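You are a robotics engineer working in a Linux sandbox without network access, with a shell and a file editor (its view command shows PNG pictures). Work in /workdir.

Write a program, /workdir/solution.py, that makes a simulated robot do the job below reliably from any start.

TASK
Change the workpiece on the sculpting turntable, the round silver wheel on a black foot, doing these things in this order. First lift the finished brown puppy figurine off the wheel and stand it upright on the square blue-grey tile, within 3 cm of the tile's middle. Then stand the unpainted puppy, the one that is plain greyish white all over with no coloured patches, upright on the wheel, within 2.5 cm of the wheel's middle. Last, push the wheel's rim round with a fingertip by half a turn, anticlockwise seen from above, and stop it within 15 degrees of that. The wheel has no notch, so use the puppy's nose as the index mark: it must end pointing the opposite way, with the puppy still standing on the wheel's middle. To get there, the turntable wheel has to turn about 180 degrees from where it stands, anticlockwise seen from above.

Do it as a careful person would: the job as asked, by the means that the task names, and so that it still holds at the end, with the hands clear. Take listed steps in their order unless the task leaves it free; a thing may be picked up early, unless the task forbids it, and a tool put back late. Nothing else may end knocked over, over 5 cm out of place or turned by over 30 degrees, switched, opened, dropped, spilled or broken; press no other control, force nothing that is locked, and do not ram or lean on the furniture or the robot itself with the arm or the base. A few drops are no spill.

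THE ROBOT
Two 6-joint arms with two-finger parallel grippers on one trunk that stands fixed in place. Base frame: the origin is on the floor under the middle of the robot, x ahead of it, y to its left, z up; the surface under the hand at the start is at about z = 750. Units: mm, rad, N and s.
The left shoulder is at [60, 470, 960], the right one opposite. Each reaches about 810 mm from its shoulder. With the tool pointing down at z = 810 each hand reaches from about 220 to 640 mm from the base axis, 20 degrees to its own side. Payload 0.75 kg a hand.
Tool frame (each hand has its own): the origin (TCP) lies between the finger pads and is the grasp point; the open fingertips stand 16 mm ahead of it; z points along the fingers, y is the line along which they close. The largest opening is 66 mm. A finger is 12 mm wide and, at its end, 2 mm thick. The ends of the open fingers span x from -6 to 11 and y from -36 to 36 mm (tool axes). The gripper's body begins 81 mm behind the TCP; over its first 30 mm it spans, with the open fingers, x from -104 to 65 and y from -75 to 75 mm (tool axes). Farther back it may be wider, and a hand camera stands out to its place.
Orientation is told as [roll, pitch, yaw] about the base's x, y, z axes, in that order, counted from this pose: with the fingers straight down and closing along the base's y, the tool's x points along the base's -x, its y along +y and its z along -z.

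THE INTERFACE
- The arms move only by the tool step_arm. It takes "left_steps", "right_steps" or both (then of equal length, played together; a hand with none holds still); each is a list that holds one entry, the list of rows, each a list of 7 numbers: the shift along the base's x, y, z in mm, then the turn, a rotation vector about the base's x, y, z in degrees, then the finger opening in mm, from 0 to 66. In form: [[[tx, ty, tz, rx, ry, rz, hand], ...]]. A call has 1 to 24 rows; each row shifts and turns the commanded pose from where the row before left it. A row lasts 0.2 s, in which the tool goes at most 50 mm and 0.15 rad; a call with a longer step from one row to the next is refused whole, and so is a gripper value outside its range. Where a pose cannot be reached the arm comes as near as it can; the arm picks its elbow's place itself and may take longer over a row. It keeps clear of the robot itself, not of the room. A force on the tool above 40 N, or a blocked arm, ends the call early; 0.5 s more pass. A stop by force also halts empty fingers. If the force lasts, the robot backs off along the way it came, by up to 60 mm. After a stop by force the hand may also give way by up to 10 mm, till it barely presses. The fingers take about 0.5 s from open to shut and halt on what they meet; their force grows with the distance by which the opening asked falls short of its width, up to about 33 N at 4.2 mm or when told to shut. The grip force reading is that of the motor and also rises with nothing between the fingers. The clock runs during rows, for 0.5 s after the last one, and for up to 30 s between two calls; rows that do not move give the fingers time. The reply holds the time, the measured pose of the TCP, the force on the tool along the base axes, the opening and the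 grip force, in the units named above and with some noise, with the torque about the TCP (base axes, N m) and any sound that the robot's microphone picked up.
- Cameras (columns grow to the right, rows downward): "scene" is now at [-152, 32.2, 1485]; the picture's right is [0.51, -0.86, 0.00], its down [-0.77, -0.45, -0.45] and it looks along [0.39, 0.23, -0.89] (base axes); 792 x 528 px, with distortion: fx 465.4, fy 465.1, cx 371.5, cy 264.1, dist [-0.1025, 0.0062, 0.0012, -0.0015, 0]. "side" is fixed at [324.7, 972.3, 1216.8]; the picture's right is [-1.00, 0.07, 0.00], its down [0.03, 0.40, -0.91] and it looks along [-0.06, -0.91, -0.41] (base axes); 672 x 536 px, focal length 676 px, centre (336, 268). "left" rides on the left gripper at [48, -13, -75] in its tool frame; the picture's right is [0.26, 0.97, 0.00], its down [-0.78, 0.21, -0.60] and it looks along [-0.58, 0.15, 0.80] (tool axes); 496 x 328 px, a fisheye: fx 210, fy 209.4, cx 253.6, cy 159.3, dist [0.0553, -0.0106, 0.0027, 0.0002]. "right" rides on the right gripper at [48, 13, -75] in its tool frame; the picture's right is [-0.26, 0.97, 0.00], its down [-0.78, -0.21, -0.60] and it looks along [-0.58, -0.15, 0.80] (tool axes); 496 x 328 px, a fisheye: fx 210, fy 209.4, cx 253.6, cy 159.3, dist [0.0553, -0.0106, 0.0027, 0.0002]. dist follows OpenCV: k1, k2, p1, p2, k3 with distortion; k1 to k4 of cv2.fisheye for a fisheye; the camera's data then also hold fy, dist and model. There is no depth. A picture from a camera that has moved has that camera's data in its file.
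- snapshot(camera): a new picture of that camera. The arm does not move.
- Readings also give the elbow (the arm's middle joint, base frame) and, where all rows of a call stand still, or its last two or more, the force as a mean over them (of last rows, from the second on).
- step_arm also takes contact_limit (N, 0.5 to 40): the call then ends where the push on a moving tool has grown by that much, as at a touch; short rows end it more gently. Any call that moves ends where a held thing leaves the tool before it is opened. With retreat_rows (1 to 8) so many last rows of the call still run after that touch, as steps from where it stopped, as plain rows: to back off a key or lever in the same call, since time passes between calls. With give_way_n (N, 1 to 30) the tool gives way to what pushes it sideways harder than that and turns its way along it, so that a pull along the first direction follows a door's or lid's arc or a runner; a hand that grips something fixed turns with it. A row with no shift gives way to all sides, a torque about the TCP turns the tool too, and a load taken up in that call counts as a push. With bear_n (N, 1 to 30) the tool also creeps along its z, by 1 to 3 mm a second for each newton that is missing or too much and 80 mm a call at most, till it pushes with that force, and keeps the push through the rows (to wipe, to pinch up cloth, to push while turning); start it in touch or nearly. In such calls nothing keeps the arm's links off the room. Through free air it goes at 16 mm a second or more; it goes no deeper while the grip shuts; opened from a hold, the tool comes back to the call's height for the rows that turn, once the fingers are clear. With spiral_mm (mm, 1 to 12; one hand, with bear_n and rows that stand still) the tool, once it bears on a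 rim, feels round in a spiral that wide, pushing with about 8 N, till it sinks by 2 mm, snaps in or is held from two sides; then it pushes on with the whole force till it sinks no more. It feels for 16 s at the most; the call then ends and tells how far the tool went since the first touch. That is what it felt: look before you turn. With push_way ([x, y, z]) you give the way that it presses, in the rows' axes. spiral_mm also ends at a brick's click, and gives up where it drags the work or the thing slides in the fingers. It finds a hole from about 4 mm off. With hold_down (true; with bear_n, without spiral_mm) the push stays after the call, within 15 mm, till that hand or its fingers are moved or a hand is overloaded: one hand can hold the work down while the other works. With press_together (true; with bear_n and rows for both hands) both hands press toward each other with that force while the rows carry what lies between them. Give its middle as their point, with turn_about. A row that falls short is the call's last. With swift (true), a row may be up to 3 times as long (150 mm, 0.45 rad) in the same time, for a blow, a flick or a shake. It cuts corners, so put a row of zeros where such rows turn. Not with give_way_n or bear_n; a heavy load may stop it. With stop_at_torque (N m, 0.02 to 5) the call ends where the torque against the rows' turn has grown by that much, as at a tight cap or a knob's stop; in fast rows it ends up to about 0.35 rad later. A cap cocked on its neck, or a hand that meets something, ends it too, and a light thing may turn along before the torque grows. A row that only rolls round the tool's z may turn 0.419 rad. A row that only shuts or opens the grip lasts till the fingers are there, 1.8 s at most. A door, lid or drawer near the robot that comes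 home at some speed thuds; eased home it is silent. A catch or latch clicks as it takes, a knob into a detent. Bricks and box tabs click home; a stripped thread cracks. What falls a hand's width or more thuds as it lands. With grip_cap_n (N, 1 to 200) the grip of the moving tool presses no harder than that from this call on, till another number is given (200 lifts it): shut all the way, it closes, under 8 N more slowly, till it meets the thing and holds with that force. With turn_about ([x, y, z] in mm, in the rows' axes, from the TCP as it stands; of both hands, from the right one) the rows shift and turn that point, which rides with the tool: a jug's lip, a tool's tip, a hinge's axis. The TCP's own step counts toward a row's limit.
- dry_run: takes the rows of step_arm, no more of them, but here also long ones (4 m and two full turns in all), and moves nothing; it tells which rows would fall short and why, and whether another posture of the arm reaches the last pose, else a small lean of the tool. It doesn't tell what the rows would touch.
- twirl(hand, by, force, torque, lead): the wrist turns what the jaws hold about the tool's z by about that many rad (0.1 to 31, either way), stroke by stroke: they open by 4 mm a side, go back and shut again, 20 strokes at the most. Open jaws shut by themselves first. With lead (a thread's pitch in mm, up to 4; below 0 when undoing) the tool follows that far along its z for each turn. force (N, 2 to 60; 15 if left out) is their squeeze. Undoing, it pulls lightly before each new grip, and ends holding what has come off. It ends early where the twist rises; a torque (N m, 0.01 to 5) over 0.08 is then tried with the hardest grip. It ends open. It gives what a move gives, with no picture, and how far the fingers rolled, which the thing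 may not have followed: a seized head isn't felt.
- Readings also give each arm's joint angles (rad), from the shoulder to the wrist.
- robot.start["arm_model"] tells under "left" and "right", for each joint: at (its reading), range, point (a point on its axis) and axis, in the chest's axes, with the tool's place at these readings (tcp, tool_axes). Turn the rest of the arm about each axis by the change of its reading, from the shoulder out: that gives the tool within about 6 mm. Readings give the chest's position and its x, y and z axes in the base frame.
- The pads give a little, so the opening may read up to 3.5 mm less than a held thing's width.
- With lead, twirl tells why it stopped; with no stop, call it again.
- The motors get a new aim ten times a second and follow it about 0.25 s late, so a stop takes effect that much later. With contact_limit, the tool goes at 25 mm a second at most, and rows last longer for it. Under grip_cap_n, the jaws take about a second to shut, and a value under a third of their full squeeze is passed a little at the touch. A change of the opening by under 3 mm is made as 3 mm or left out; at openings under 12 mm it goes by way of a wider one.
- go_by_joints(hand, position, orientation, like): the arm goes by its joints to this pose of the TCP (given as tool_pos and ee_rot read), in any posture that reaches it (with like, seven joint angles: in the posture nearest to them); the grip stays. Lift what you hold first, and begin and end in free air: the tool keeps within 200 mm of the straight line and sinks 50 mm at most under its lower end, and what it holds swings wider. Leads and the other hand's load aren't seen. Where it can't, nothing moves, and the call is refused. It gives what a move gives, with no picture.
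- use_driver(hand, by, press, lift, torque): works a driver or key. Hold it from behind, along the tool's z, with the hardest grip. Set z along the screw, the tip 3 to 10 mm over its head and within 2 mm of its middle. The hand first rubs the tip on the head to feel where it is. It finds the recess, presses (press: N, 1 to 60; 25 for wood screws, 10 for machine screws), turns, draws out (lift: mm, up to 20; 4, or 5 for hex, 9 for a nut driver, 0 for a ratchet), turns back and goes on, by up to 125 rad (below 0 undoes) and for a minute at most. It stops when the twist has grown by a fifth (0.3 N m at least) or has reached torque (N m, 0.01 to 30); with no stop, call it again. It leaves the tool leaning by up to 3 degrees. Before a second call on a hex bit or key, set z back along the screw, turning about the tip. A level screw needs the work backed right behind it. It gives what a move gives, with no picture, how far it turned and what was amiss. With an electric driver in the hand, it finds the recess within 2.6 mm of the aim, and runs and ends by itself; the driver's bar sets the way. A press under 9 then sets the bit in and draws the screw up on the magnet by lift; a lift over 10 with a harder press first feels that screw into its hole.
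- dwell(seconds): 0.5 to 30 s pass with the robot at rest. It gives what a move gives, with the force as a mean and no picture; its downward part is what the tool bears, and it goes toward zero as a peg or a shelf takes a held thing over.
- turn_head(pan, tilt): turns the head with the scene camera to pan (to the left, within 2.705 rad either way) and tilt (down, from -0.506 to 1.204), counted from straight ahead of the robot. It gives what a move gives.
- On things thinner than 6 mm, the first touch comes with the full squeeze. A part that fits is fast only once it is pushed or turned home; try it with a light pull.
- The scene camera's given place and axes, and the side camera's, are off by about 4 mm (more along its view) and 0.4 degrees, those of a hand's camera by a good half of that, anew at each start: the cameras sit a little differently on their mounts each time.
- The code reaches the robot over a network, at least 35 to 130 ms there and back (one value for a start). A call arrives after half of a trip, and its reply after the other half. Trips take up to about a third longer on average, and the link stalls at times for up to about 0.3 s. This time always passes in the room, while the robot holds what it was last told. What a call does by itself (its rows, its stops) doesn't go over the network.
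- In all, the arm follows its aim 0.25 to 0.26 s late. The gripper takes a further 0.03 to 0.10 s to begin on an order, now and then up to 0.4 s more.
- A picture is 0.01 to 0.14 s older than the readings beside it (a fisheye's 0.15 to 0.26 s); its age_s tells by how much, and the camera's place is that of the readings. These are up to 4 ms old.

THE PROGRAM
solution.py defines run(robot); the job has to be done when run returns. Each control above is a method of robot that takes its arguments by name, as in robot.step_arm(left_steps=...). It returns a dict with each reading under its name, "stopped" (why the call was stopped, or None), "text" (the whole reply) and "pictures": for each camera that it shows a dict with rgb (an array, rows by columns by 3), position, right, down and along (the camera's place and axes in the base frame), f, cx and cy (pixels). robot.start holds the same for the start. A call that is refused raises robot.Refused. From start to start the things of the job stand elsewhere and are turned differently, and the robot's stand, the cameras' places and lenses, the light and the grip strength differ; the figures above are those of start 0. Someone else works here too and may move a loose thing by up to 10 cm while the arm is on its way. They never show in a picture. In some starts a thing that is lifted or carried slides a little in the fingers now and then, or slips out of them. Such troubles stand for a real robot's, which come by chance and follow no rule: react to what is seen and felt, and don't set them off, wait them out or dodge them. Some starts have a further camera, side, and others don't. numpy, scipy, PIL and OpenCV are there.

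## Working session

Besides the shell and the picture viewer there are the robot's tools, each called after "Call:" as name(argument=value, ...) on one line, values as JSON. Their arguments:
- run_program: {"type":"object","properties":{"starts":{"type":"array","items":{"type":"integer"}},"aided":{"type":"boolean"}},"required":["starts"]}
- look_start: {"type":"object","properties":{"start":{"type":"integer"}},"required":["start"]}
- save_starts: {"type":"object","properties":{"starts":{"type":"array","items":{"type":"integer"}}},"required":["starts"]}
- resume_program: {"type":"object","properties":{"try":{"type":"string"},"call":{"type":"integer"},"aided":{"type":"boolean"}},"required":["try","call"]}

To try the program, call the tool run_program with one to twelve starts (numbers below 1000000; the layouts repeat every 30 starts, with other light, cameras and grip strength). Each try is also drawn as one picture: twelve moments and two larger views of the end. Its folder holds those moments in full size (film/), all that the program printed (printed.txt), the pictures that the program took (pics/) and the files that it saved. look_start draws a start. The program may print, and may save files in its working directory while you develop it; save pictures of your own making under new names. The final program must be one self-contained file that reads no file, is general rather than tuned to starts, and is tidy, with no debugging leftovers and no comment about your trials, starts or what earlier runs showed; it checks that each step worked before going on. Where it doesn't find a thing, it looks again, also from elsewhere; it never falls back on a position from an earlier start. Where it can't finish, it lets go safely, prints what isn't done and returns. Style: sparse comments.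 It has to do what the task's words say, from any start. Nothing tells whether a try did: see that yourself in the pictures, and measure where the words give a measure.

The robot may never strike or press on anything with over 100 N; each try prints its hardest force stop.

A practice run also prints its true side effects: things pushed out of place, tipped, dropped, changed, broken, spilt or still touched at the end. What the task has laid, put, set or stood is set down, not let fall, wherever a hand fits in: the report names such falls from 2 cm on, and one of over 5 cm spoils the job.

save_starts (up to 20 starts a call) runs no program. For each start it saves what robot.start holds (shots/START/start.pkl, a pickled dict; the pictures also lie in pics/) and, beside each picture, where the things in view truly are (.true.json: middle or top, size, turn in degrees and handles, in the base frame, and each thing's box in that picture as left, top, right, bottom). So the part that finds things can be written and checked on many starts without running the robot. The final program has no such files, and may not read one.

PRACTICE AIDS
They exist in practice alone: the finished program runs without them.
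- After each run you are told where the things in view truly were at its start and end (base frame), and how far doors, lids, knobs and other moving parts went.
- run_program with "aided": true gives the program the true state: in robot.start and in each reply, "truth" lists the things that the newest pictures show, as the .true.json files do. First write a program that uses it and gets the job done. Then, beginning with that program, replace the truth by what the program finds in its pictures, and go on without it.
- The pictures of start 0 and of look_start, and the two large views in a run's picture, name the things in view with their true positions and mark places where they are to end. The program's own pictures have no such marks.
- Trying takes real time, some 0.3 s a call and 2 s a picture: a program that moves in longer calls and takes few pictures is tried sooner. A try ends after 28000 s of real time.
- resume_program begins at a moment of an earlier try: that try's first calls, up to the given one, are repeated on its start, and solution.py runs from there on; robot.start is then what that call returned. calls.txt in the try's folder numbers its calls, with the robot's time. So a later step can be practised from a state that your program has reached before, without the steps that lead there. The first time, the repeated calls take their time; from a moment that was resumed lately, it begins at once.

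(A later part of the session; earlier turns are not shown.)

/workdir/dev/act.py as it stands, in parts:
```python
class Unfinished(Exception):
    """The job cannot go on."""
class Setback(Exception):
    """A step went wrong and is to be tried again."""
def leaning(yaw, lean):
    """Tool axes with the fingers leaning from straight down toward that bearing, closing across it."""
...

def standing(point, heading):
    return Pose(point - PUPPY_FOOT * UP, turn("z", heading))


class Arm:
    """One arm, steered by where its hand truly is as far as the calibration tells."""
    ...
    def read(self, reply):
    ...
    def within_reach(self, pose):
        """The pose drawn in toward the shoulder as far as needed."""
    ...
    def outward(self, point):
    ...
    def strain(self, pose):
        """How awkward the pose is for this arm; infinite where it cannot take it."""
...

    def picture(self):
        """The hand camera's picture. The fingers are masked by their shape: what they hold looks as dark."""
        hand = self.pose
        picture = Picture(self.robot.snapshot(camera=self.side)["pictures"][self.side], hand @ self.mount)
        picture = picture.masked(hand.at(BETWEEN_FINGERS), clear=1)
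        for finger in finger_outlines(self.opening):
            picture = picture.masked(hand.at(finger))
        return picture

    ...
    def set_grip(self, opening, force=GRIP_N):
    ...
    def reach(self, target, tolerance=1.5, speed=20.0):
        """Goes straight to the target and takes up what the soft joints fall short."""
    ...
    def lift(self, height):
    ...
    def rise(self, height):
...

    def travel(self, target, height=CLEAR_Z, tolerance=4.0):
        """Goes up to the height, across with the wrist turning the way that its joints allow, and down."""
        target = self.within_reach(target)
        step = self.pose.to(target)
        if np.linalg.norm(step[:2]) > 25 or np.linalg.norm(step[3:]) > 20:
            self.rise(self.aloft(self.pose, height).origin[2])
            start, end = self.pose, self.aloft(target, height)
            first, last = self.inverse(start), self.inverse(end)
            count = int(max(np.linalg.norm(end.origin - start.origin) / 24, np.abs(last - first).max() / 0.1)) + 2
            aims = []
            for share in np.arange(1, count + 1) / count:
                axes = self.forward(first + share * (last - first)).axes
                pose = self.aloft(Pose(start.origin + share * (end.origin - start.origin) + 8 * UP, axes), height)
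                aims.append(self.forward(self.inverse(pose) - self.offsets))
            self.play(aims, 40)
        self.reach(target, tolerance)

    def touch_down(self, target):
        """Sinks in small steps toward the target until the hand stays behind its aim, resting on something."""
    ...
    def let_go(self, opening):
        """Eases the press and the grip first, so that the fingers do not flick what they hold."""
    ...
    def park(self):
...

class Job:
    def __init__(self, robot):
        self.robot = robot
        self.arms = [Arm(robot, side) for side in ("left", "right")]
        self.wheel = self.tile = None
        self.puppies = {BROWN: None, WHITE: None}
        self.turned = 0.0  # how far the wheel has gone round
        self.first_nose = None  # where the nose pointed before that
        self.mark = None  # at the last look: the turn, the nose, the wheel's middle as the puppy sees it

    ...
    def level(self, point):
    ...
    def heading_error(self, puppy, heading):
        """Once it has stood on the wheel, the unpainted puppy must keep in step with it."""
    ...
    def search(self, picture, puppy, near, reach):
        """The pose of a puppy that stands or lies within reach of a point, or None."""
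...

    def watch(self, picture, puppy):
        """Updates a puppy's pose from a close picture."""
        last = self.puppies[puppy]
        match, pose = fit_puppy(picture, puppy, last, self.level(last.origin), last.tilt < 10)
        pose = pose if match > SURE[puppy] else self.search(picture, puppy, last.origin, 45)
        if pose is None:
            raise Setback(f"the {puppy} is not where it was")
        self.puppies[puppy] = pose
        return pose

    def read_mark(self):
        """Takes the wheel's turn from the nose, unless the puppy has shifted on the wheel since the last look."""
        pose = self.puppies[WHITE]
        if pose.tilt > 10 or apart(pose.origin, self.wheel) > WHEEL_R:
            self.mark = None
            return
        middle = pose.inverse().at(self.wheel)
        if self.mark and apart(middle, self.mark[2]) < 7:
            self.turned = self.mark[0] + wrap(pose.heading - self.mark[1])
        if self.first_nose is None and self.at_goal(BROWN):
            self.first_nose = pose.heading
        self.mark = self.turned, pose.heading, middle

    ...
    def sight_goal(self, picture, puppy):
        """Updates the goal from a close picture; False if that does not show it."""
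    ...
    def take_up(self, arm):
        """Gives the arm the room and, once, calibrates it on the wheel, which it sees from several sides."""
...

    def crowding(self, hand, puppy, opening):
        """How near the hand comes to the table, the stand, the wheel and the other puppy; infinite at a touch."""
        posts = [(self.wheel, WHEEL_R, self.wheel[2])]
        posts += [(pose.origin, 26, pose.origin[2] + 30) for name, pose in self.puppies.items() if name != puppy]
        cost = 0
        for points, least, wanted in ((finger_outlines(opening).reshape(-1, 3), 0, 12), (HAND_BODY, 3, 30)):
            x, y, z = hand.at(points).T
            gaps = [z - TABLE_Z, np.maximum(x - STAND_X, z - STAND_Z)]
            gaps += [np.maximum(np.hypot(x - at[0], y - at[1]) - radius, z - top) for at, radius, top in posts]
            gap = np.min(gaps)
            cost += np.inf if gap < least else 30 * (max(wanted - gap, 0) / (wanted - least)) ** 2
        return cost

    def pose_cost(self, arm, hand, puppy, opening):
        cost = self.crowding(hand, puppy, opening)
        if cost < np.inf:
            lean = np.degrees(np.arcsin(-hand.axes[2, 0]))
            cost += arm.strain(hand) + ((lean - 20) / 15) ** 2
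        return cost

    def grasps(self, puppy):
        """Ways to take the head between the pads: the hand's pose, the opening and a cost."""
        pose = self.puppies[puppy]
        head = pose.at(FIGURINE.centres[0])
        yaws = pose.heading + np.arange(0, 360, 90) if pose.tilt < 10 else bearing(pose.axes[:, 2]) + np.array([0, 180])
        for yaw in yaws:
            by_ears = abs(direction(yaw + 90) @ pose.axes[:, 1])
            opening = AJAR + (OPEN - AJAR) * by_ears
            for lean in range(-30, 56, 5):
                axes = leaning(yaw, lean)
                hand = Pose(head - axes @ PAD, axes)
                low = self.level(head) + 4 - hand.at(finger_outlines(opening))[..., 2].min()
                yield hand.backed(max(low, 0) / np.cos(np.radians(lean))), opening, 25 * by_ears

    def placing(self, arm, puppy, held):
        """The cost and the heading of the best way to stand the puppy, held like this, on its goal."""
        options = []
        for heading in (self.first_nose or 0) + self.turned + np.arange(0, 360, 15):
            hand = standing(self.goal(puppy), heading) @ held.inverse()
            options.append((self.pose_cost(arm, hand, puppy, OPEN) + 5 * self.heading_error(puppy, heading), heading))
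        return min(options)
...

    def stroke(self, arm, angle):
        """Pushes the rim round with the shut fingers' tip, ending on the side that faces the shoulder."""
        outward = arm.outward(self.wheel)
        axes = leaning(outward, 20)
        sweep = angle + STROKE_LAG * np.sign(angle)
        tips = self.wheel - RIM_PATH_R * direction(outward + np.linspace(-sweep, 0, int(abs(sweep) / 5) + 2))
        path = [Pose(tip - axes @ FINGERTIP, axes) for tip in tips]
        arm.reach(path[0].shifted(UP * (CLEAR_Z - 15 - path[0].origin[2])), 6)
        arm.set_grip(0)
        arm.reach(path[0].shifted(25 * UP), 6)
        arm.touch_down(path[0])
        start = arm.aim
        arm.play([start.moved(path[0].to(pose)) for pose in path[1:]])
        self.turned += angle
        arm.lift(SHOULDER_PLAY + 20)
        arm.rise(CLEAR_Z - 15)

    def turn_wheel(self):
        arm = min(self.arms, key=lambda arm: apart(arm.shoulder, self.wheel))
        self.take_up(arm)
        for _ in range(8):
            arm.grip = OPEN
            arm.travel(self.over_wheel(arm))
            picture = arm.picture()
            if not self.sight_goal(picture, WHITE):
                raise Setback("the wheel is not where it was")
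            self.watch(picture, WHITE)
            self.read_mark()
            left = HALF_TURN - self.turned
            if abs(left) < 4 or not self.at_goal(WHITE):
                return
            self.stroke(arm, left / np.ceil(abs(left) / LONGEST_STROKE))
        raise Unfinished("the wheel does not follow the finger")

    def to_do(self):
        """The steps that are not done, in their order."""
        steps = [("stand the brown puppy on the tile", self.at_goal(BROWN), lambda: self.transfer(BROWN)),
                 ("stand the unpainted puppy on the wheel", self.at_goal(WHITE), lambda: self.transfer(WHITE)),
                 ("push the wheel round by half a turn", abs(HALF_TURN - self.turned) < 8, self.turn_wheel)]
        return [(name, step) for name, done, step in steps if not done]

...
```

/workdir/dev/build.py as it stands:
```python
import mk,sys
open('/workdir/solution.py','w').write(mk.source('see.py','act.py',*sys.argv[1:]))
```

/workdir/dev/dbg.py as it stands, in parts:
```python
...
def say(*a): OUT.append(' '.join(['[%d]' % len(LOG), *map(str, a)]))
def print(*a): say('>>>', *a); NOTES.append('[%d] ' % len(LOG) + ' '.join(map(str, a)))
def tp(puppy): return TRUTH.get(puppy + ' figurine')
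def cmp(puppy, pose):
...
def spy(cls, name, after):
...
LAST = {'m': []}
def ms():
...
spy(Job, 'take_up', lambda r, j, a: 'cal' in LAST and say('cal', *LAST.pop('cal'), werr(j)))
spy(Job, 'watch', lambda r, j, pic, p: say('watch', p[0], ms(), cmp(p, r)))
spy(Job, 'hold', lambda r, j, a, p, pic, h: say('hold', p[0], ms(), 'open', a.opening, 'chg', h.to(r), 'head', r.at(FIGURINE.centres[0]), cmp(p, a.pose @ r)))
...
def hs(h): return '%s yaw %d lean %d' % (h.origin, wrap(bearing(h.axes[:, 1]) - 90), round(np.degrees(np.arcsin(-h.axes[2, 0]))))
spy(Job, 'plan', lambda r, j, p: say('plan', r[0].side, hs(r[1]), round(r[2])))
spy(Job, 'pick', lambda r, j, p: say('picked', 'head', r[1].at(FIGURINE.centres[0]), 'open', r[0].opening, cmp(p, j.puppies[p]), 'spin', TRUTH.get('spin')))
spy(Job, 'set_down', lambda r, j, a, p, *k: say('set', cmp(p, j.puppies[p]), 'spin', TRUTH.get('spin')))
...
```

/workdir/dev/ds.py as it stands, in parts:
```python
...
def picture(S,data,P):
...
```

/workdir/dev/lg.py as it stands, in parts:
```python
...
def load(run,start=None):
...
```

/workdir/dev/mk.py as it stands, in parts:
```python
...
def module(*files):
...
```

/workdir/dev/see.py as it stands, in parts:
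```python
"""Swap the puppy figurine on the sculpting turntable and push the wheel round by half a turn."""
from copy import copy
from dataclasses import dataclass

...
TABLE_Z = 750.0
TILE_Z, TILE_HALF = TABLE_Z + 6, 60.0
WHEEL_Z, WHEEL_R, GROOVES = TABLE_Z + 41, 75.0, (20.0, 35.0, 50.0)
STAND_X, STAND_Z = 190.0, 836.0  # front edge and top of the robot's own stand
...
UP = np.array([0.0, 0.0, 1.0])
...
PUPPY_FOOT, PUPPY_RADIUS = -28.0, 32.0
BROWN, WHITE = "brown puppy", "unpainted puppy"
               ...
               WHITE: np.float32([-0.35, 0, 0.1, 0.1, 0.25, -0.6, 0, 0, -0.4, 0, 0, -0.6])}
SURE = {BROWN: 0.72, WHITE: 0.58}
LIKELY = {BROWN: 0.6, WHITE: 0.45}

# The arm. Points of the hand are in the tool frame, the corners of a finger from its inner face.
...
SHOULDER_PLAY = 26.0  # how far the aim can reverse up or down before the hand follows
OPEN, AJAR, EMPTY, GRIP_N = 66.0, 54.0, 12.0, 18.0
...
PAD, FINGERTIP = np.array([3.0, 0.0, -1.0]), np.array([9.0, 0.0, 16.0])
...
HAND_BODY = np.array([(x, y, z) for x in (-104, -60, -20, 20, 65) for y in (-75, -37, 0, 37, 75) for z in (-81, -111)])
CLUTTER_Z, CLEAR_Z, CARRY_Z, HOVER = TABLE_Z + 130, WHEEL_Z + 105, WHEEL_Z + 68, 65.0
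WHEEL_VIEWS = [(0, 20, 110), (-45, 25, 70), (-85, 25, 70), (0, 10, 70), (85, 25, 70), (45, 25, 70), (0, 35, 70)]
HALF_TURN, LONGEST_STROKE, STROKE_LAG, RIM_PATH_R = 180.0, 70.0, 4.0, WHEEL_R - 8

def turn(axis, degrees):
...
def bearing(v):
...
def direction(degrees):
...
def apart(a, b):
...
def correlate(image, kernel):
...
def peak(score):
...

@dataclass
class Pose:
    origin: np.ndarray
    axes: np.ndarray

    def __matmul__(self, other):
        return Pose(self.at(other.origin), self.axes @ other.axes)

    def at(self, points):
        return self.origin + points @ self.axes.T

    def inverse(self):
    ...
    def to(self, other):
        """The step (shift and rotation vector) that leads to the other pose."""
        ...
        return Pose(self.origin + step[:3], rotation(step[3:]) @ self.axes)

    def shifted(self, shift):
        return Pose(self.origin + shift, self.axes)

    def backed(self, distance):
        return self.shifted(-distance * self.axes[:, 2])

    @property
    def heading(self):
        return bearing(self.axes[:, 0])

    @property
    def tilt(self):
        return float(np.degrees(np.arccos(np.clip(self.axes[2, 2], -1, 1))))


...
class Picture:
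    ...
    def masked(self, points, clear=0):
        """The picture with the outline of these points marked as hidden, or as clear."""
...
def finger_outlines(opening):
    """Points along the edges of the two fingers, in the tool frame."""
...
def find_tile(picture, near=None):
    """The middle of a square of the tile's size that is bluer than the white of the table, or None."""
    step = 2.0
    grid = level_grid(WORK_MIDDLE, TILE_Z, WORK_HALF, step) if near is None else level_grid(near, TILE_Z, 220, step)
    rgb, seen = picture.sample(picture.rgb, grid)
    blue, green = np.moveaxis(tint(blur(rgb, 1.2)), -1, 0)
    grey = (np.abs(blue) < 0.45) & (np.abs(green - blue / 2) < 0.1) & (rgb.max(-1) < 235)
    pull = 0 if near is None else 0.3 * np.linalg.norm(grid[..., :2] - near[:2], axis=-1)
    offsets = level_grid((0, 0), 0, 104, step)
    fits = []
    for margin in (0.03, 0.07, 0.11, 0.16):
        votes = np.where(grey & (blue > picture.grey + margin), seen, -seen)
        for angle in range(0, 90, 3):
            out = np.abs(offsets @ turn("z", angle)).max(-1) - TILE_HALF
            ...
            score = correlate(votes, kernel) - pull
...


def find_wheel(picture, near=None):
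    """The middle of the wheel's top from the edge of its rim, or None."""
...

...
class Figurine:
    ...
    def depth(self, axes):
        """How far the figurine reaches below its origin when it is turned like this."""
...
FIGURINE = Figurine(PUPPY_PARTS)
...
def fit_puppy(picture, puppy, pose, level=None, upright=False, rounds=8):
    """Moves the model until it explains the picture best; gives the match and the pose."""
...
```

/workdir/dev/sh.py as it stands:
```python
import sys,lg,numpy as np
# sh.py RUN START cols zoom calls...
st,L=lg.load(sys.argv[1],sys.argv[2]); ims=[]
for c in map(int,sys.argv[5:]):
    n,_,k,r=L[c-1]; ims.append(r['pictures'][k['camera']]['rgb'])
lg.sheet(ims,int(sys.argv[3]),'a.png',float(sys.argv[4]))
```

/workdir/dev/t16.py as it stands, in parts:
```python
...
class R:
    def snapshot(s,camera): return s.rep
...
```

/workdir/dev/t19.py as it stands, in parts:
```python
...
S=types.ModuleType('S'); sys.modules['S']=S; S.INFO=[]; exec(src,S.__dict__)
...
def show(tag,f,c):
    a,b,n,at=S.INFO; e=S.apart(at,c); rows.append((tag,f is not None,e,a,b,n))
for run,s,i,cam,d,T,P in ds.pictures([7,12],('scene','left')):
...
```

```bash
cd /workdir/dev; python - <<'E'
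s=open('see.py').read()
a=s.index('    fits = []\n    for margin in (0.03'); b=s.index('def find_wheel')
s=s[:a]+'''    outside = [np.abs(offsets @ turn("z", angle)).max(-1) - TILE_HALF for angle in range(0, 90, 3)]
    kernels = [np.where(out < 0, 1.0, np.where(out < 12, -1.0, 0.0)) for out in outside]
    best, found = 0, None
    for margin in (0.03, 0.07, 0.11, 0.16):
        votes = np.where(grey & (blue > picture.grey + margin), seen, -seen)
        scores = [correlate(votes, kernel) - pull for kernel in kernels]
        score, kernel = max(zip(scores, kernels), key=lambda fit: fit[0].max())
        at = peak(score)
        shares = [[correlate(m, part / part.sum())[at] for m in (votes, seen)] for part in (kernel > 0, kernel < 0)]
        (inside, inside_seen), (border, border_seen) = shares
        square = inside > 0.35 * inside_seen and border < -0.85 * border_seen
        if square and min(inside_seen, border_seen) > 0.25 and score[at] > best:
            best, found = score[at], grid[at]
    return found


'''+s[b:]
open('see.py','w').write(s)
s=open('t19.py').read()
s=s.replace('a,b,n,at=S.INFO; e=S.apart(at,c)','a=b=n=0; e=-1 if f is None else S.apart(f,c)')
open('t19.py','w').write(s)
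E
time python t19.py; python sh.py 12 6 1 1 64; grep -n "survey\|goal" /workdir/runs/012_start6/debug.txt | cut -c1-200
```

```text
scene 61 good 61 inside min 0.00 border max 0.00
left 33 good 22 inside min 0.00 border max 0.00
   (7, 0, 48, 'left') False e -1 in 0.00 bo 0.00 n 0.00
   (7, 10, 50, 'left') False e -1 in 0.00 bo 0.00 n 0.00
   (7, 2, 42, 'left') True e 23 in 0.00 bo 0.00 n 0.00
   (7, 2, 45, 'left') True e 24 in 0.00 bo 0.00 n 0.00
   (7, 4, 42, 'left') False e -1 in 0.00 bo 0.00 n 0.00
   (7, 7, 43, 'left') False e -1 in 0.00 bo 0.00 n 0.00
   (7, 8, 47, 'left') True e 44 in 0.00 bo 0.00 n 0.00
   (7, 8, 50, 'left') False e -1 in 0.00 bo 0.00 n 0.00
   (7, 9, 59, 'left') False e -1 in 0.00 bo 0.00 n 0.00
   (12, 0, 39, 'left') False e -1 in 0.00 bo 0.00 n 0.00
   (12, 4, 42, 'left') False e -1 in 0.00 bo 0.00 n 0.00
1:[5] survey m 0.85..0.85(30) cpu 5 wheel err [ 5.  -4.5  0. ] tile err [ 0. -8.  0.] spin 0.0 turned 0.0 
13:[43] goal True wheel err [1.9 4.2 0. ] tile err [2. 6. 0.] spin -1.3 turned 0.0
17:[64] survey m 0.81..0.81(20) cpu 13 wheel err [ 5.  -4.5  0. ] tile err [ 0. -8.  0.] spin -1.3 turned 0.0 
29:[103] goal True wheel err [ 9.  -3.1  0.2] tile err [ 0. -8.  0.] spin -1.3 turned 0.0
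33:[126] survey m 0.80..0.81(20) cpu 18 wheel err [ 5.  -4.5  0. ] tile err [ 0. -8.  0.] spin -1.9 turned 0.0 
36:[131] goal True wheel err [ 8.7 -2.6 -0.2] tile err [ 0. -8.  0.] spin -1.9 turned 0.0
40:[148] goal True wheel err [ 9.1 -2.7 -1. ] tile err [ 0. -8.  0.] spin 62.0 turned 59.8
44:[167] goal True wheel err [ 9.  -2.6 -0.3] tile err [ 0. -8.  0.] spin 126.9 turned 121.6
48:[187] goal True wheel err [ 9.3 -2.7 -0.5] tile err [ 0. -8.  0.] spin 183.5 turned 180.0
52:[207] goal True wheel err [ 9.2 -2.4 -0.3] tile err [ 0. -8.  0.] spin 171.4 turned 180.0
56:[230] goal True wheel err [ 9.4 -2.3 -0.3] tile err [ 0. -8.  0.] spin 180.3 turned 180.0
58:[234] survey m 0.80..0.81(20) cpu 28 wheel err [ 5.  -4.5  0. ] tile err [ 0. -8.  0.] spin 180.3 turned 182.5 
real	1m18.768s
user	1m17.609s
sys	0m1.148s
```

```bash
cd /workdir/runs; for s in 1 6; do echo == $s; grep -v "^      \|survey" 012_start$s/debug.txt | cut -c1-210 | sed 's/ true \[[^]]*\]//; s/mytilt 0.0//'; done
```

```text
== 1
[5] plan right [418.3 -52.8 828.8] yaw 89 lean 35 54
[29] cal right 7 [-1.6 -0.6  0.6  2.7  1.7  2.9] [ 47.4  13.1 -76.3] miss 1.2 wheel err [-1.6 -2.1  0. ] tile err [-1. -7.  0.] spin 0.0 turned 0.0
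[34] watch b m 0.84 tilt 0 err [-2.2 -2.  -0.4] dh -1.4 
[34] plan right [415.3 -49.  828.8] yaw 88 lean 35 54
[37] watch b m 0.84 tilt 0 err [-2.4 -1.9 -0.4] dh -1.7 
[40] watch b m 0.85 tilt 0 err [-2.6 -1.9 -0.4] dh -1.3 
[41] picked head [ 4.   0.8 -1.2] open 24.9 tilt 1 err [-3.6 -1.9 -0.4] dh -1.3  spin -0.1
[44] hold b m 0.89 open 24.9 chg [ 0.9 -1.3 -0.8 -1.4 -0.4 -0.3] head [ 4.9 -0.7 -2.1] tilt 1 err [-2.3 -1.4  0.8] dh 0.4 mytilt 1.6
[51] hold b m 0.83 open 24.8 chg [ 0.5 -0.3  0.  -0.4 -0.7 -3.3] head [ 5.5 -0.7 -2.1] tilt 2 err [ 0.6 -1.2  0.6] dh 0.2 mytilt 1.7
[51] goal True wheel err [-1.6 -2.1  0. ] tile err [-1. -3.  0.] spin -0.1 turned 0.0
[54] hold b m 0.84 open 24.8 chg [-0.  -0.   0.1  0.   0.5  0.3] head [ 5.4 -0.7 -2. ] tilt 1 err [ 0.8 -0.4  1.1] dh 0.8 mytilt 0.3
[75] touch [-0.5 -2.7] z [14.9  5.7  6.2  8.6  9.  10.1 10.6 10.7 10.3 10.6 10.8 10.9 11.   9.2  8.2  6.9  4.7  2.   1.2  1.2  1.1] Fz [3.4 3.7 4.6 4.5 7.3] spin -0.1
[80] set tilt 0 err [ 1.  -3.  -0.4] dh -0.0  spin -0.1
[86] plan right [ 301.  -185.1  786.2] yaw -19 lean 5 54
[91] watch u m 0.05..0.47(16) tilt 0 err [  6.5 -40.5  -3.3] dh 169.0 mytilt 90.8
[91] plan right [ 279.3 -134.5  771.5] yaw 143 lean 0 56
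[97] watch u m 0.09..0.59(11) tilt 0 err [-1.7 -1.3 -0.4] dh -2.9 
[97] plan right [ 284.8 -106.3  786.2] yaw -28 lean 5 54
[103] watch u m 0.77 tilt 0 err [-3.1 -1.3 -0.4] dh -0.2 
[103] plan right [ 283.5 -106.1  786.2] yaw -26 lean 5 54
[106] watch u m 0.70 tilt 0 err [-3.  -1.4 -0.4] dh -1.1 
[108] watch u m 0.73 tilt 0 err [-3.  -1.  -0.4] dh 0.4 
[109] picked head [ 3.3 -0.3 -0.6] open 24.9 tilt 0 err [-3.   1.  -0.4] dh 3.4  spin -0.1
[112] hold u m 0.75 open 24.9 chg [ 0.9 -0.1 -1.9  0.6  0.7  4.1] head [ 4.1 -0.4 -2.5] tilt 2 err [-3.4 -1.1 -0. ] dh -1.4 mytilt 1.9
[119] hold u m 0.75 open 24.4 chg [-1.4 -0.3 -1.6  2.6 -0.3  2.6] head [ 2.7 -0.2 -4.1] tilt 1 err [-2.4 -2.6  0.4] dh -2.8 mytilt 2.4
[119] goal True wheel err [-1.8 -2.6  0. ] tile err [-1. -7.  0.] spin -0.1 turned 0.0
[123] hold u m 0.75 open 24.4 chg [-0.2  0.3  0.3 -1.6  0.5 -0.9] head [ 2.5 -0.2 -3.8] tilt 2 err [-2.  -2.8 -0.3] dh -1.8 mytilt 1.8
[142] touch [ 1.5 -0.6] z [13.7  9.2  9.1  8.7  8.7  8.5  8.2  8.   6.1  5.9  6.1  5.8  3.2  3.   1.5  0.5 -0.  -0.1 -0.1] Fz [ 4.3  5.1  4.   6.9 10.1] spin -1.1
[147] set tilt 0 err [ 0.2 -2.6 -0.4] dh -2.0  spin -1.2
[157] goal True wheel err [-1.6 -2.2 -0.2] tile err [-1. -7.  0.] spin -1.2 turned 0.0
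[157] watch u m 0.66 tilt 0 err [-1.9 -2.1 -0.6] dh 0.2 
[169] touch [ 0.7 -0.7] z [12.9 10.6  9.1  4.3  3.8  2.3  2.3  2.2  2.2] Fz [5.7 5.1 6.8 9.6 9.5] spin -1.9
[172] stroke 59.3 spin 58.7 F [6.1, 10.2, 10.4]
[180] goal True wheel err [-1.5 -1.9 -0. ] tile err [-1. -7.  0.] spin 58.7 turned 61.5
[180] watch u m 0.17..0.75(11) tilt 0 err [-2.2 -2.6 -0.4] dh -0.4 
[194] touch [-1.4  0.2] z [10.7  9.3  7.3  3.7  3.2  2.1  2.1  2.1  2.1] Fz [4.7 6.5 7.4 9.5 8. ] spin 58.0
[197] stroke 59.7 spin 121.9 F [6.9, 10.8, 10.8]
[204] goal True wheel err [-1.3 -1.9 -0.1] tile err [-1. -7.  0.] spin 121.9 turned 120.3
[204] watch u m 0.11..0.74(11) tilt 0 err [-1.7 -2.9 -0.5] dh -0.4 
[217] touch [-0.3 -1. ] z [12.  10.3  8.1  5.6  3.8  2.8  2.2  2.1  2.1] Fz [5.1 5.2 5.6 8.7 9. ] spin 121.5
[220] stroke 55.4 spin 180.5 F [4.4, 8.3, 12.2]
[226] goal True wheel err [-1.2 -2.2  0.1] tile err [-1. -7.  0.] spin 180.5 turned 180.0
[226] watch u m 0.17..0.66(11) tilt 0 err [-1.5 -2.6 -0.3] dh -1.3 
[230] >>> Done.
[230] cpu 36
== 6
[5] plan left [374.1  -9.1 827.4] yaw -89 lean 10 54
[25] cal left 7 [ 0.9 -0.1 -0.2 -3.8  0.8 -2.8] [ 46.5 -13.  -70.6] miss 0.9 wheel err [1.9 4.2 0. ] tile err [ 0. -8.  0.] spin 0.0 turned 0.0
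[28] watch b m 0.23..0.90(11) tilt 0 err [ 1.3  4.2 -0.4] dh 1.0 
[28] plan left [368.9   1.1 827.2] yaw -88 lean 5 54
[31] watch b m 0.91 tilt 0 err [ 1.5  4.5 -0.4] dh 0.7 
[34] watch b m 0.89 tilt 0 err [ 1.3  4.6 -0.4] dh 0.5 
[35] picked head [ 2.6  0.2 -2.8] open 24.2 tilt 2 err [ 2.3  5.6 -0.4] dh 0.5  spin -1.0
[38] hold b m 0.95 open 24.2 chg [-1.3  0.4 -1.9  1.6  0.3 -0.2] head [ 1.2  0.8 -4.7] tilt 2 err [ 1.4  4.1 -0.4] dh 1.4 mytilt 1.7
[43] hold b m 0.87 open 23.8 chg [ -1.8   0.   -2.6   0.4  -5.5 -11.4] head [ 0.3  1.  -7.4] tilt 6 err [-0.4  5.2  0.4] dh 0.9 mytilt 6.0
[43] goal True wheel err [1.9 4.2 0. ] tile err [2. 6. 0.] spin -1.3 turned 0.0
[45] hold b m 0.92 open 23.0 chg [ 0.1 -0.4 -2.6  2.8 -0.4  2.1] head [  0.4   1.  -10. ] tilt 2 err [-0.2  5.4 -0.5] dh -0.0 mytilt 2.2
[55] touch [ 0.6 -0.1] z [11.1  8.7  6.6  4.7  3.5  1.2 -0.4 -0.4 -0.4 -0.5] Fz [ 4.5  6.6 10.8 13.8 18.6] spin -1.3
[60] set tilt 0 err [ 0.   5.  -0.4] dh 0.0  spin -1.3
[64] plan right [ 283.1 -222.5  786.7] yaw 143 lean 15 54
[87] cal right 7 [ 0.8 -0.5  0.9 -3.3 -3.  -1.7] [ 50.2  14.5 -77.9] miss 1.2 wheel err [ 8.6 -2.9  0. ] tile err [ 0. -8.  0.] spin -1.3 turned 0.0
[91] watch u m 0.67 tilt 0 err [ 6.4 -4.  -0.4] dh -0.8 
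[91] plan right [ 283.7 -219.4  786.7] yaw 141 lean 15 54
[94] watch u m 0.65 tilt 0 err [ 6.7 -4.1 -0.4] dh -0.6 
[96] watch u m 0.71 tilt 0 err [ 6.6 -4.2 -0.4] dh -0.1 
[97] picked head [ 3.3 -0.4  0. ] open 25.5 tilt 0 err [ 7.6 -5.2 -0.4] dh -0.1  spin -1.3
[100] hold u m 0.53 open 25.5 chg [-2.  -0.3  2.   0.1  1.7 -2.1] head [ 1.1 -0.5  2.1] tilt 5 err [ 5.4 -2.6 -2.5] dh 1.8 mytilt 5.6
[103] hold u m 0.58 open 25.5 chg [ 1.2 -0.3 -1.6  0.4 -2.3  0.7] head [ 2.6 -0.8  0.4] tilt 2 err [ 8.5 -3.5  1.1] dh 1.2 mytilt 3.0
[103] goal True wheel err [ 9.  -3.1  0.2] tile err [ 0. -8.  0.] spin -1.3 turned 0.0
[105] hold u m 0.71 open 25.5 chg [-0.5 -0.1  1.3 -0.2  1.  -0.1] head [ 1.9 -0.9  1.8] tilt 1 err [ 9.2 -3.  -0.7] dh 1.5 mytilt 0.8
[116] touch [ 0.6 -0.2] z [15.1  9.5  9.   7.   6.1  1.2  1.1 -0.1 -0.7 -0.7 -0.8] Fz [4.3 3.7 6.7 4.9 9.4] spin -1.5
[121] set tilt 0 err [10.  -3.1 -0.2] dh 1.0  spin -1.9
[131] goal True wheel err [ 8.7 -2.6 -0.2] tile err [ 0. -8.  0.] spin -1.9 turned 0.0
[131] watch u m 0.71 tilt 0 err [ 9.  -3.3 -0.6] dh -0.2 
[141] touch [-0.  -0.2] z [12.3 10.3  8.9  4.   3.7  3.3  3.3] Fz [6.  3.9 5.2 7.3 4.9] spin -2.2
[144] stroke 60.1 spin 62.0 F [2.5, 6.2, 10.5]
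[148] goal True wheel err [ 9.1 -2.7 -1. ] tile err [ 0. -8.  0.] spin 62.0 turned 59.8
[148] watch u m 0.22..0.79(11) tilt 0 err [ 8.9 -2.5 -1.4] dh -0.8 
[161] touch [ 0.1 -1.6] z [12.1 10.6  7.7  4.2  4.1  4.1  4.1  4.1  4.1  4. ] Fz [ 6.3  6.8  9.7 11.6 10.7] spin 60.2
[164] stroke 58.4 spin 126.9 F [2.4, 5.4, 16.5]
[167] goal True wheel err [ 9.  -2.6 -0.3] tile err [ 0. -8.  0.] spin 126.9 turned 121.6
[167] watch u m 0.16..0.69(11) tilt 0 err [ 9.2 -3.6 -0.7] dh 0.6 
[181] touch [-0.4 -1.4] z [13.8 12.5 11.1  8.9  6.9  4.3  3.3  3.2  3.2  3.2] Fz [2.7 6.3 6.3 8.6 8.3] spin 126.2
[184] stroke 50.5 spin 183.5 F [2.6, 5.7, 14.3]
[187] goal True wheel err [ 9.3 -2.7 -0.5] tile err [ 0. -8.  0.] spin 183.5 turned 180.0
[187] watch u m 0.29..0.66(11) tilt 0 err [ 8.4 -2.9 -0.9] dh 1.8 
[201] touch [-0.3 -1.7] z [11.8 10.2  9.   6.6  4.   2.9  2.9  2.8  2.8] Fz [ 3.1  5.7  5.7 10.9 14. ] spin 183.5
[204] stroke -7.6 spin 171.4 F [1.6, 1.1, 14.1]
[207] goal True wheel err [ 9.2 -2.4 -0.3] tile err [ 0. -8.  0.] spin 171.4 turned 180.0
[207] watch u m 0.61 tilt 0 err [ 8.4 -2.8 -0.7] dh 2.2 
[222] touch [-1.4 -0.3] z [14.5 11.9  9.8  8.8  5.5  4.1  3.   3.   2.9  2.9] Fz [ 6.1  5.7  8.4 10.6 12.5] spin 171.8
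[225] stroke 4.9 spin 180.3 F [-0.8, 0.9, 15.8]
[230] goal True wheel err [ 9.4 -2.3 -0.3] tile err [ 0. -8.  0.] spin 180.3 turned 180.0
[230] watch u m 0.68 tilt 0 err [ 8.6 -2.5 -0.7] dh 1.4 
[234] >>> Done.
[234] cpu 28
```

```bash
cd /workdir/dev; cp act.py act_v2.py; cp see.py see_v2.py; python - <<'E'
s=open('see.py').read()
s=s.replace('''SURE = {BROWN: 0.72, WHITE: 0.58}
LIKELY = {BROWN: 0.6, WHITE: 0.45}
''','''SURE, LIKELY, FAINT = {BROWN: 0.75, WHITE: 0.6}, {BROWN: 0.6, WHITE: 0.45}, {BROWN: 0.45, WHITE: 0.3}
''')
s=s.replace("HALF_TURN, LONGEST_STROKE, STROKE_LAG, RIM_PATH_R = 180.0, 70.0, 4.0, WHEEL_R - 8","HALF_TURN, LONGEST_STROKE, RIM_PATH_R = 180.0, 70.0, WHEEL_R - 8")
open('see.py','w').write(s)

s=open('act.py').read()
s=s.replace('''def standing(point, heading):
    return Pose(point - PUPPY_FOOT * UP, turn("z", heading))
''','''def set_on(point, axes):
    return Pose(point + UP * FIGURINE.depth(axes), axes)
''')
s=s.replace('''    def picture(self):
        """The hand''','''    @property
    def holding(self):
        return self.grip == 0 and self.opening > EMPTY

    def picture(self):
        """The hand''')
a=s.index('    def watch(self'); b=s.index('    def read_mark')
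s=s[:a]+'''    def refit(self, picture, puppy):
        last = self.puppies[puppy]
        return fit_puppy(picture, puppy, last, self.level(last.origin), last.tilt < 10)

    def watch(self, picture, puppy):
        """Updates a puppy's pose from a close picture."""
        match, pose = self.refit(picture, puppy)
        pose = pose if match > SURE[puppy] else self.search(picture, puppy, self.puppies[puppy].origin, 110)
        if pose is None:
            raise Setback(f"the {puppy} is not where it was")
        self.puppies[puppy] = pose
        return pose

'''+s[b:]
a=s.index('    def crowding(self'); b=s.index('    def stroke(self')
s=s[:a]+'''    def crowding(self, hand, puppy, opening):
        """How near the hand comes to the table, the stand and the things about; infinite at a touch."""
        posts = [(self.wheel, WHEEL_R, self.wheel[2])]
        posts += [(pose.origin, 26, pose.origin[2] + 30) for name, pose in self.puppies.items() if name != puppy]
        cost = 0
        for points, least, wanted in ((finger_outlines(opening).reshape(-1, 3), 0, 12), (HAND_BODY, 3, 30)):
            x, y, z = hand.at(points).T
            gaps = [z - TABLE_Z, np.maximum(x - STAND_X, z - STAND_Z)]
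            gaps += [np.maximum(np.hypot(x - at[0], y - at[1]) - radius, z - top) for at, radius, top in posts]
            gap = np.min(gaps)
            cost += np.inf if gap < least else 30 * (max(wanted - gap, 0) / (wanted - least)) ** 2
        x, _, z = hand.at(HAND_BODY).T
        among_tools = np.minimum(x - self.wheel[0] - BARE_DEPTH, CLUTTER_Z - 35 - z).max()
        return cost + 2 * max(among_tools, 0)

    def pose_cost(self, arm, hand, puppy, opening):
        cost = self.crowding(hand, puppy, opening)
        if cost < np.inf:
            lean = np.degrees(np.arcsin(-hand.axes[2, 0]))
            cost += arm.strain(hand) + ((lean - 20) / 15) ** 2
        return cost

    def grasps(self, pose):
        """Ways to take the head between the pads: the hand's pose, the opening and a cost."""
        head = pose.at(FIGURINE.centres[0])
        yaws = pose.heading + np.arange(0, 360, 90) if pose.tilt < 10 else bearing(pose.axes[:, 2]) + np.array([0, 180])
        for yaw in yaws:
            by_ears = abs(direction(yaw + 90) @ pose.axes[:, 1])
            opening = AJAR + (OPEN - AJAR) * by_ears
            for lean in range(-55, 56, 5):
                axes = leaning(yaw, lean)
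                hand = Pose(head - axes @ PAD, axes)
                low = self.level(head) + 4 - hand.at(finger_outlines(opening))[..., 2].min()
                yield hand.backed(max(low, 0) / np.cos(np.radians(lean))), opening, 25 * by_ears

    def placing(self, arm, puppy, held, ends):
        """The cost and the attitude of the best way to put the puppy, held like this, on its goal."""
        hands = (set_on(self.goal(puppy), axes) @ held.inverse() for _, axes in ends)
        costs = [cost + self.pose_cost(arm, hand, puppy, OPEN) for (cost, _), hand in zip(ends, hands)]
        return min(costs), ends[np.argmin(costs)][1]

    def best_way(self, puppy, pose, ends):
        """The cheapest way to take the puppy from this pose to its goal, in one of the attitudes with their costs."""
        best = Way(np.inf)
        for arm in self.arms:
            for hand, opening, cost in self.grasps(pose):
                cost += self.pose_cost(arm, hand, puppy, opening) - 3 * arm.hovers(hand)
                if cost < best.cost:
                    cost += self.placing(arm, puppy, hand.inverse() @ pose, ends)[0]
                    best = Way(cost, arm, hand, opening, ends) if cost < best.cost else best
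        return best

    def plan(self, puppy):
        """The way to stand the puppy on its goal or, if it lies awkwardly, to lay it there for a second grasp."""
        pose = self.puppies[puppy]
        headings = (self.first_nose or 0) + self.turned + np.arange(0, 360, 15)
        upright = [(5 * self.heading_error(puppy, heading), turn("z", heading)) for heading in headings]
        way = self.best_way(puppy, pose, upright)
        if pose.tilt > 10 and way.cost > SECOND_GRASP:
            lying = [turn("z", yaw) @ pose.axes for yaw in range(0, 360, 30)]
            costs = [self.best_way(puppy, set_on(self.goal(puppy), axes), upright).cost for axes in lying]
            detour = self.best_way(puppy, pose, list(zip(costs, lying)))
            way = detour if detour.cost + 20 < way.cost else way
        if way.cost == np.inf:
            raise Unfinished(f"no hand can take the {puppy} from where it is")
        return way

    # Doing

    def pick(self, puppy):
        """Grips the puppy; gives the way that it is to go and its pose in the hand."""
        for looks in range(5):
            way = self.plan(puppy)
            arm = way.arm
            if looks and arm.hovers(way.hand):
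                break
            self.take_up(arm)
            arm.grip = way.opening
            arm.travel(way.hand.backed(HOVER))
            self.watch(arm.picture(), puppy)
        else:
            raise Setback(f"the {puppy} keeps changing its place")
        grasp = self.puppies[puppy].inverse() @ way.hand
        for distance in (35, 0):
            arm.reach((self.puppies[puppy] @ grasp).backed(distance))
            match, pose = self.refit(arm.picture(), puppy)
            if match < FAINT[puppy] or np.linalg.norm(self.puppies[puppy].to(pose)) > 15:
                arm.reach(arm.pose.backed(HOVER - distance), 8)
                raise Setback(f"the {puppy} has been moved")
            self.puppies[puppy] = pose
        arm.reach(pose @ grasp)
        held = arm.pose.inverse() @ pose
        arm.set_grip(0)
        return way, held

    def hold(self, arm, puppy, picture, held):
        """The puppy's pose in the hand now, for it may have slid."""
        if not arm.holding:
            raise Setback(f"the {puppy} is not in the hand")
        match, pose = fit_puppy(picture, puppy, arm.pose @ held, rounds=12)
        return arm.pose.inverse() @ pose if match > FAINT[puppy] else held

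    def carry(self, arm, puppy, held, ends):
        """Brings the puppy over its goal; gives its pose in the hand and the pose in which it is to rest."""
        arm.lift(SHOULDER_PLAY + 12)
        arm.rise(CARRY_Z)
        held = self.hold(arm, puppy, arm.picture(), held)
        extra = 0
        for _ in range(6):
            cost, axes = self.placing(arm, puppy, held, ends)
            if cost == np.inf:
                raise Setback(f"the {puppy} cannot be put on its goal like this")
            goal = self.goal(puppy)
            hand = set_on(goal, axes) @ held.inverse()
            arm.travel(hand.shifted(UP * (CARRY_Z - hand.origin[2] + extra)), CARRY_Z)
            picture = arm.picture()
            held = self.hold(arm, puppy, picture, held)
            if not self.sight_goal(picture.masked((arm.pose @ held).at(FIGURINE.skin)), puppy):
                extra += 45
            elif apart(goal, self.goal(puppy)) < 20:
                return held, set_on(self.goal(puppy), axes)
            else:
                extra = 0
        raise Setback(f"the goal of the {puppy} is not where it was")

    def set_down(self, arm, puppy, held, pose):
        arm.travel((pose @ held.inverse()).shifted(22 * UP), CARRY_Z, 3)
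        held = self.hold(arm, puppy, arm.picture(), held)
        arm.touch_down(pose @ held.inverse())
        self.puppies[puppy] = pose
        arm.let_go(OPEN)

    def transfer(self, puppy):
        """Takes the puppy to its goal; if that fails with the puppy in the hand, puts it back."""
        self.mark = None
        way, held = self.pick(puppy)
        try:
            self.set_down(way.arm, puppy, *self.carry(way.arm, puppy, held, way.ends))
        finally:
            for _ in range(3):
                if way.arm.holding:
                    with suppress(Setback, self.robot.Refused):
                        self.set_down(way.arm, puppy, held, self.puppies[puppy])

'''+s[b:]
s=s.replace('''        sweep = angle + STROKE_LAG * np.sign(angle)
        tips = self.wheel - RIM_PATH_R * direction(outward + np.linspace(-sweep, 0, int(abs(sweep) / 5) + 2))
''','''        tips = self.wheel - RIM_PATH_R * direction(outward + np.linspace(-angle, 0, int(abs(angle) / 5) + 2))
''')
s=s.replace('''        self.turned += angle
''','''        self.turned += angle
        self.puppies[WHITE] = Pose(self.wheel, turn("z", angle)) @ self.puppies[WHITE].shifted(-self.wheel)
''')
s=s.replace("if abs(left) < 4 or","if abs(left) < 5 or").replace("abs(HALF_TURN - self.turned) < 8","abs(HALF_TURN - self.turned) < 9")
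s=s.replace('''    def travel(self, target''','''    def hovers(self, pose):
        return np.linalg.norm(self.pose.to(self.within_reach(pose.backed(HOVER)))) < 25

    def travel(self, target''')
s=s.replace('''class Job:
''','''@dataclass
class Way:
    cost: float
    arm: Arm = None
    hand: Pose = None
    opening: float = OPEN
    ends: list = None


class Job:
''')
open('act.py','w').write(s)
s=open('see.py').read()
s=s.replace("from copy import copy\n","from contextlib import suppress\nfrom copy import copy\n")
s=s.replace("WHEEL_VIEWS =","BARE_DEPTH = 50.0  # farther than this beyond the wheel's middle, tools stand on the table\nSECOND_GRASP = 70.0\nWHEEL_VIEWS =")
open('see.py','w').write(s)
s=open('dbg.py').read()
s=s.replace("say('plan', r[0].side, hs(r[1]), round(r[2]))","say('plan', r.arm.side, hs(r.hand), round(r.opening), 'cost %.0f' % r.cost, 'RELAY' * (len(r.ends) == 12))")
s=s.replace("'open', r[0].opening","'open', r[0].arm.opening")
s=s.replace("spy(Job, 'watch',","spy(Job, 'refit', lambda r, j, pic, p: say('refit', p[0], ms(), cmp(p, r[1])))\nspy(Job, 'watch',")
s=s.replace("lambda r, j, pic, p: say('watch', p[0], ms(), cmp(p, r))","lambda r, j, pic, p: LAST['m'] and say('watch', p[0], ms(), cmp(p, r))")
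open('dbg.py','w').write(s)
E
cat > t20.py <<'E'
import sys,lg,mk,numpy as np,pickle,time,glob,json
S=mk.module('see.py','act.py')
np.set_printoptions(precision=0,suppress=True,linewidth=220)
class R: pass
def layout(s):
    T={}
    for f in glob.glob(f'/workdir/shots/{s}/pics/*.true.json'):
        j=json.load(open(f))
        for t in (j if isinstance(j,list) else j['things']): T[t['name']]=t
    r=R(); r.start=pickle.load(open(f'/workdir/shots/{s}/start.pkl','rb')); j=S.Job(r)
    c=lambda n:np.array(T[n]['centre'],float)
    j.wheel=np.r_[c('turntable wheel')[:2],791]; j.tile=np.r_[c('grey work tile')[:2],756]
    j.puppies={S.BROWN:S.set_on(j.wheel,S.turn('z',0)),S.WHITE:S.set_on(np.r_[c('unpainted puppy figurine')[:2],750],S.turn('z',T['unpainted puppy figurine']['yaw']-90))}
    return j
if __name__=='__main__':
  rng=np.random.default_rng(0); out=[]
  for s in range(20):
    j=layout(s); line=[]
    for puppy in (S.BROWN,S.WHITE):
        if puppy==S.WHITE: j.puppies[S.BROWN]=S.set_on(j.tile,np.eye(3))
        w=j.plan(puppy); line.append('%s %.0f |'%(w.arm.side[0],w.cost))
        a=j.puppies[puppy].origin; b=j.goal(puppy)
        for k in range(3):
            while True:
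                p=a+rng.random()*(b-a)+np.r_[rng.normal(0,25,2),0]
                if not 62<S.apart(p,j.wheel)<90 and p[0]>215: break
            p[2]=j.level(p)
            j.puppies[puppy]=S.set_on(p,S.turn('zyz',[rng.choice([0,180,90,270]),95,rng.uniform(0,360)]))
            t=time.time()
            try: w=j.plan(puppy); line.append('%s%.0f'%('R'*(len(w.ends)==12),w.cost)); out.append(w.cost)
            except S.Unfinished: line.append('X(%d,%d,w%d,h%d)'%(p[0],p[1],S.apart(p,j.wheel),S.bearing(j.puppies[puppy].axes[:,2]))); out.append(1e3)
    print(s,*line,'%.1fs'%(time.time()-t))
  print(np.percentile(out,[50,75,90]),np.mean(np.array(out)>999))
E
time python t20.py
```

```text
0 l 5 | R131 R123 R105 r 3 | 45 120 45 0.2s
1 l 7 | 34 R49 R43 r 4 | R52 106 R130 1.8s
2 l 4 | 38 91 R56 r 2 | 70 46 46 0.1s
3 l 2 | R93 R41 R53 r 11 | R66 R74 R131 2.0s
4 l 2 | 42 117 R62 r 4 | 50 45 133 2.3s
5 l 4 | X(295,21,w103,h28) X(329,45,w103,h-20) R108 r 4 | 95 90 44 0.2s
6 l 4 | 47 R60 R49 r 4 | R60 R67 R58 2.6s
7 l 4 | 66 99 R65 r 4 | R64 90 R129 2.5s
8 l 4 | R44 R105 R95 r 3 | 40 72 34 0.2s
9 l 7 | 48 80 R104 r 4 | 46 48 90 1.9s
10 l 5 | R107 R39 R45 r 5 | 61 84 92 2.2s
11 l 5 | 46 R63 R62 r 2 | 40 R63 78 2.3s
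12 l 5 | R43 R46 49 r 3 | 103 45 72 2.8s
13 r 4 | 93 R99 29 r 2 | R53 R54 43 0.2s
14 l 5 | R44 R44 R121 r 3 | 122 35 R69 2.3s
15 l 1 | R123 R61 R104 r 5 | R126 41 R139 2.0s
16 l 2 | R121 R108 41 r 8 | R124 49 70 0.2s
17 l 1 | 39 R117 R94 r 2 | 32 R127 R158 2.3s
18 l 2 | R66 101 103 r 23 | 36 R67 80 2.1s
19 l 3 | R69 74 86 r 3 | 116 99 78 2.1s
[ 67. 103. 123.] 0.016666666666666666S:902: RuntimeWarning: invalid value encountered in arcsin

real	3m3.303s
user	3m2.226s
sys	0m0.715s
```

```bash
cd /workdir/dev; sed -i 's/lean = np.degrees(np.arcsin(-hand.axes\[2, 0\]))/lean = bearing(-hand.axes[2, [2, 0]])/' act.py; cat > drop.py <<'E'
# deliberate drops, for practice only
RNG = np.random.default_rng(); DROPS = {BROWN: 1, WHITE: 1}; NOW = {'p': None, 'dropped': None}; CHEAT = True
_carry = Job.carry
def carry(j, arm, puppy, *a):
    NOW['p'] = puppy
    try: return _carry(j, arm, puppy, *a)
    finally: NOW['p'] = None
Job.carry = carry
_play = Arm.play
def play(s, aims, speed=25.0, **o):
    p = NOW['p']
    if p and DROPS[p] and len(aims) > 2:
        DROPS[p] -= 1; n = int(RNG.integers(1, len(aims) + 1))
        _play(s, aims[:n], speed, **o)
        s.grip = s.opening + 9; _play(s, [s.aim]); s.grip = 0.0; _play(s, [s.aim]); _play(s, [s.aim])
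        say('DROP', p, 'at', s.pose.origin, tp(p)); NOW['dropped'] = p
        raise Setback('dropped')
    return _play(s, aims, speed, **o)
Arm.play = play
_survey = Job.survey
def survey(j):
    p = NOW['dropped']
    if not (p and CHEAT): return _survey(j)
    NOW['dropped'] = None
    for a in j.arms: a.park()
    for pan, tilt in ((0, 0.92), (0.3, 1.0), (-0.3, 1.0)):
        j.robot.turn_head(pan=pan, tilt=tilt); j.robot.snapshot(camera='scene')
    c = np.array(tp(p)['centre'], float); say('LIES', tp(p))
    arm = min([a for a in j.arms if a.calibrated], key=lambda a: apart(a.shoulder, c))
    for yaw, lean, off in ((-50, 10, (30, -30, 0)), (40, 10, (-20, 50, 0)), (0, 20, (0, 0, 0))):
        arm.travel(Pose(np.r_[c[:2], 875] + off, leaning(arm.outward(c) + yaw, lean)).backed(25), tolerance=15); pic = arm.picture()
    j.puppies[p] = j.search(pic, p, c, 30) or j.puppies[p]
    say('cheat', ms(), cmp(p, j.puppies[p]))
Job.survey = survey
E
python build.py dbg.py drop.py
```

```text
(no output)
```

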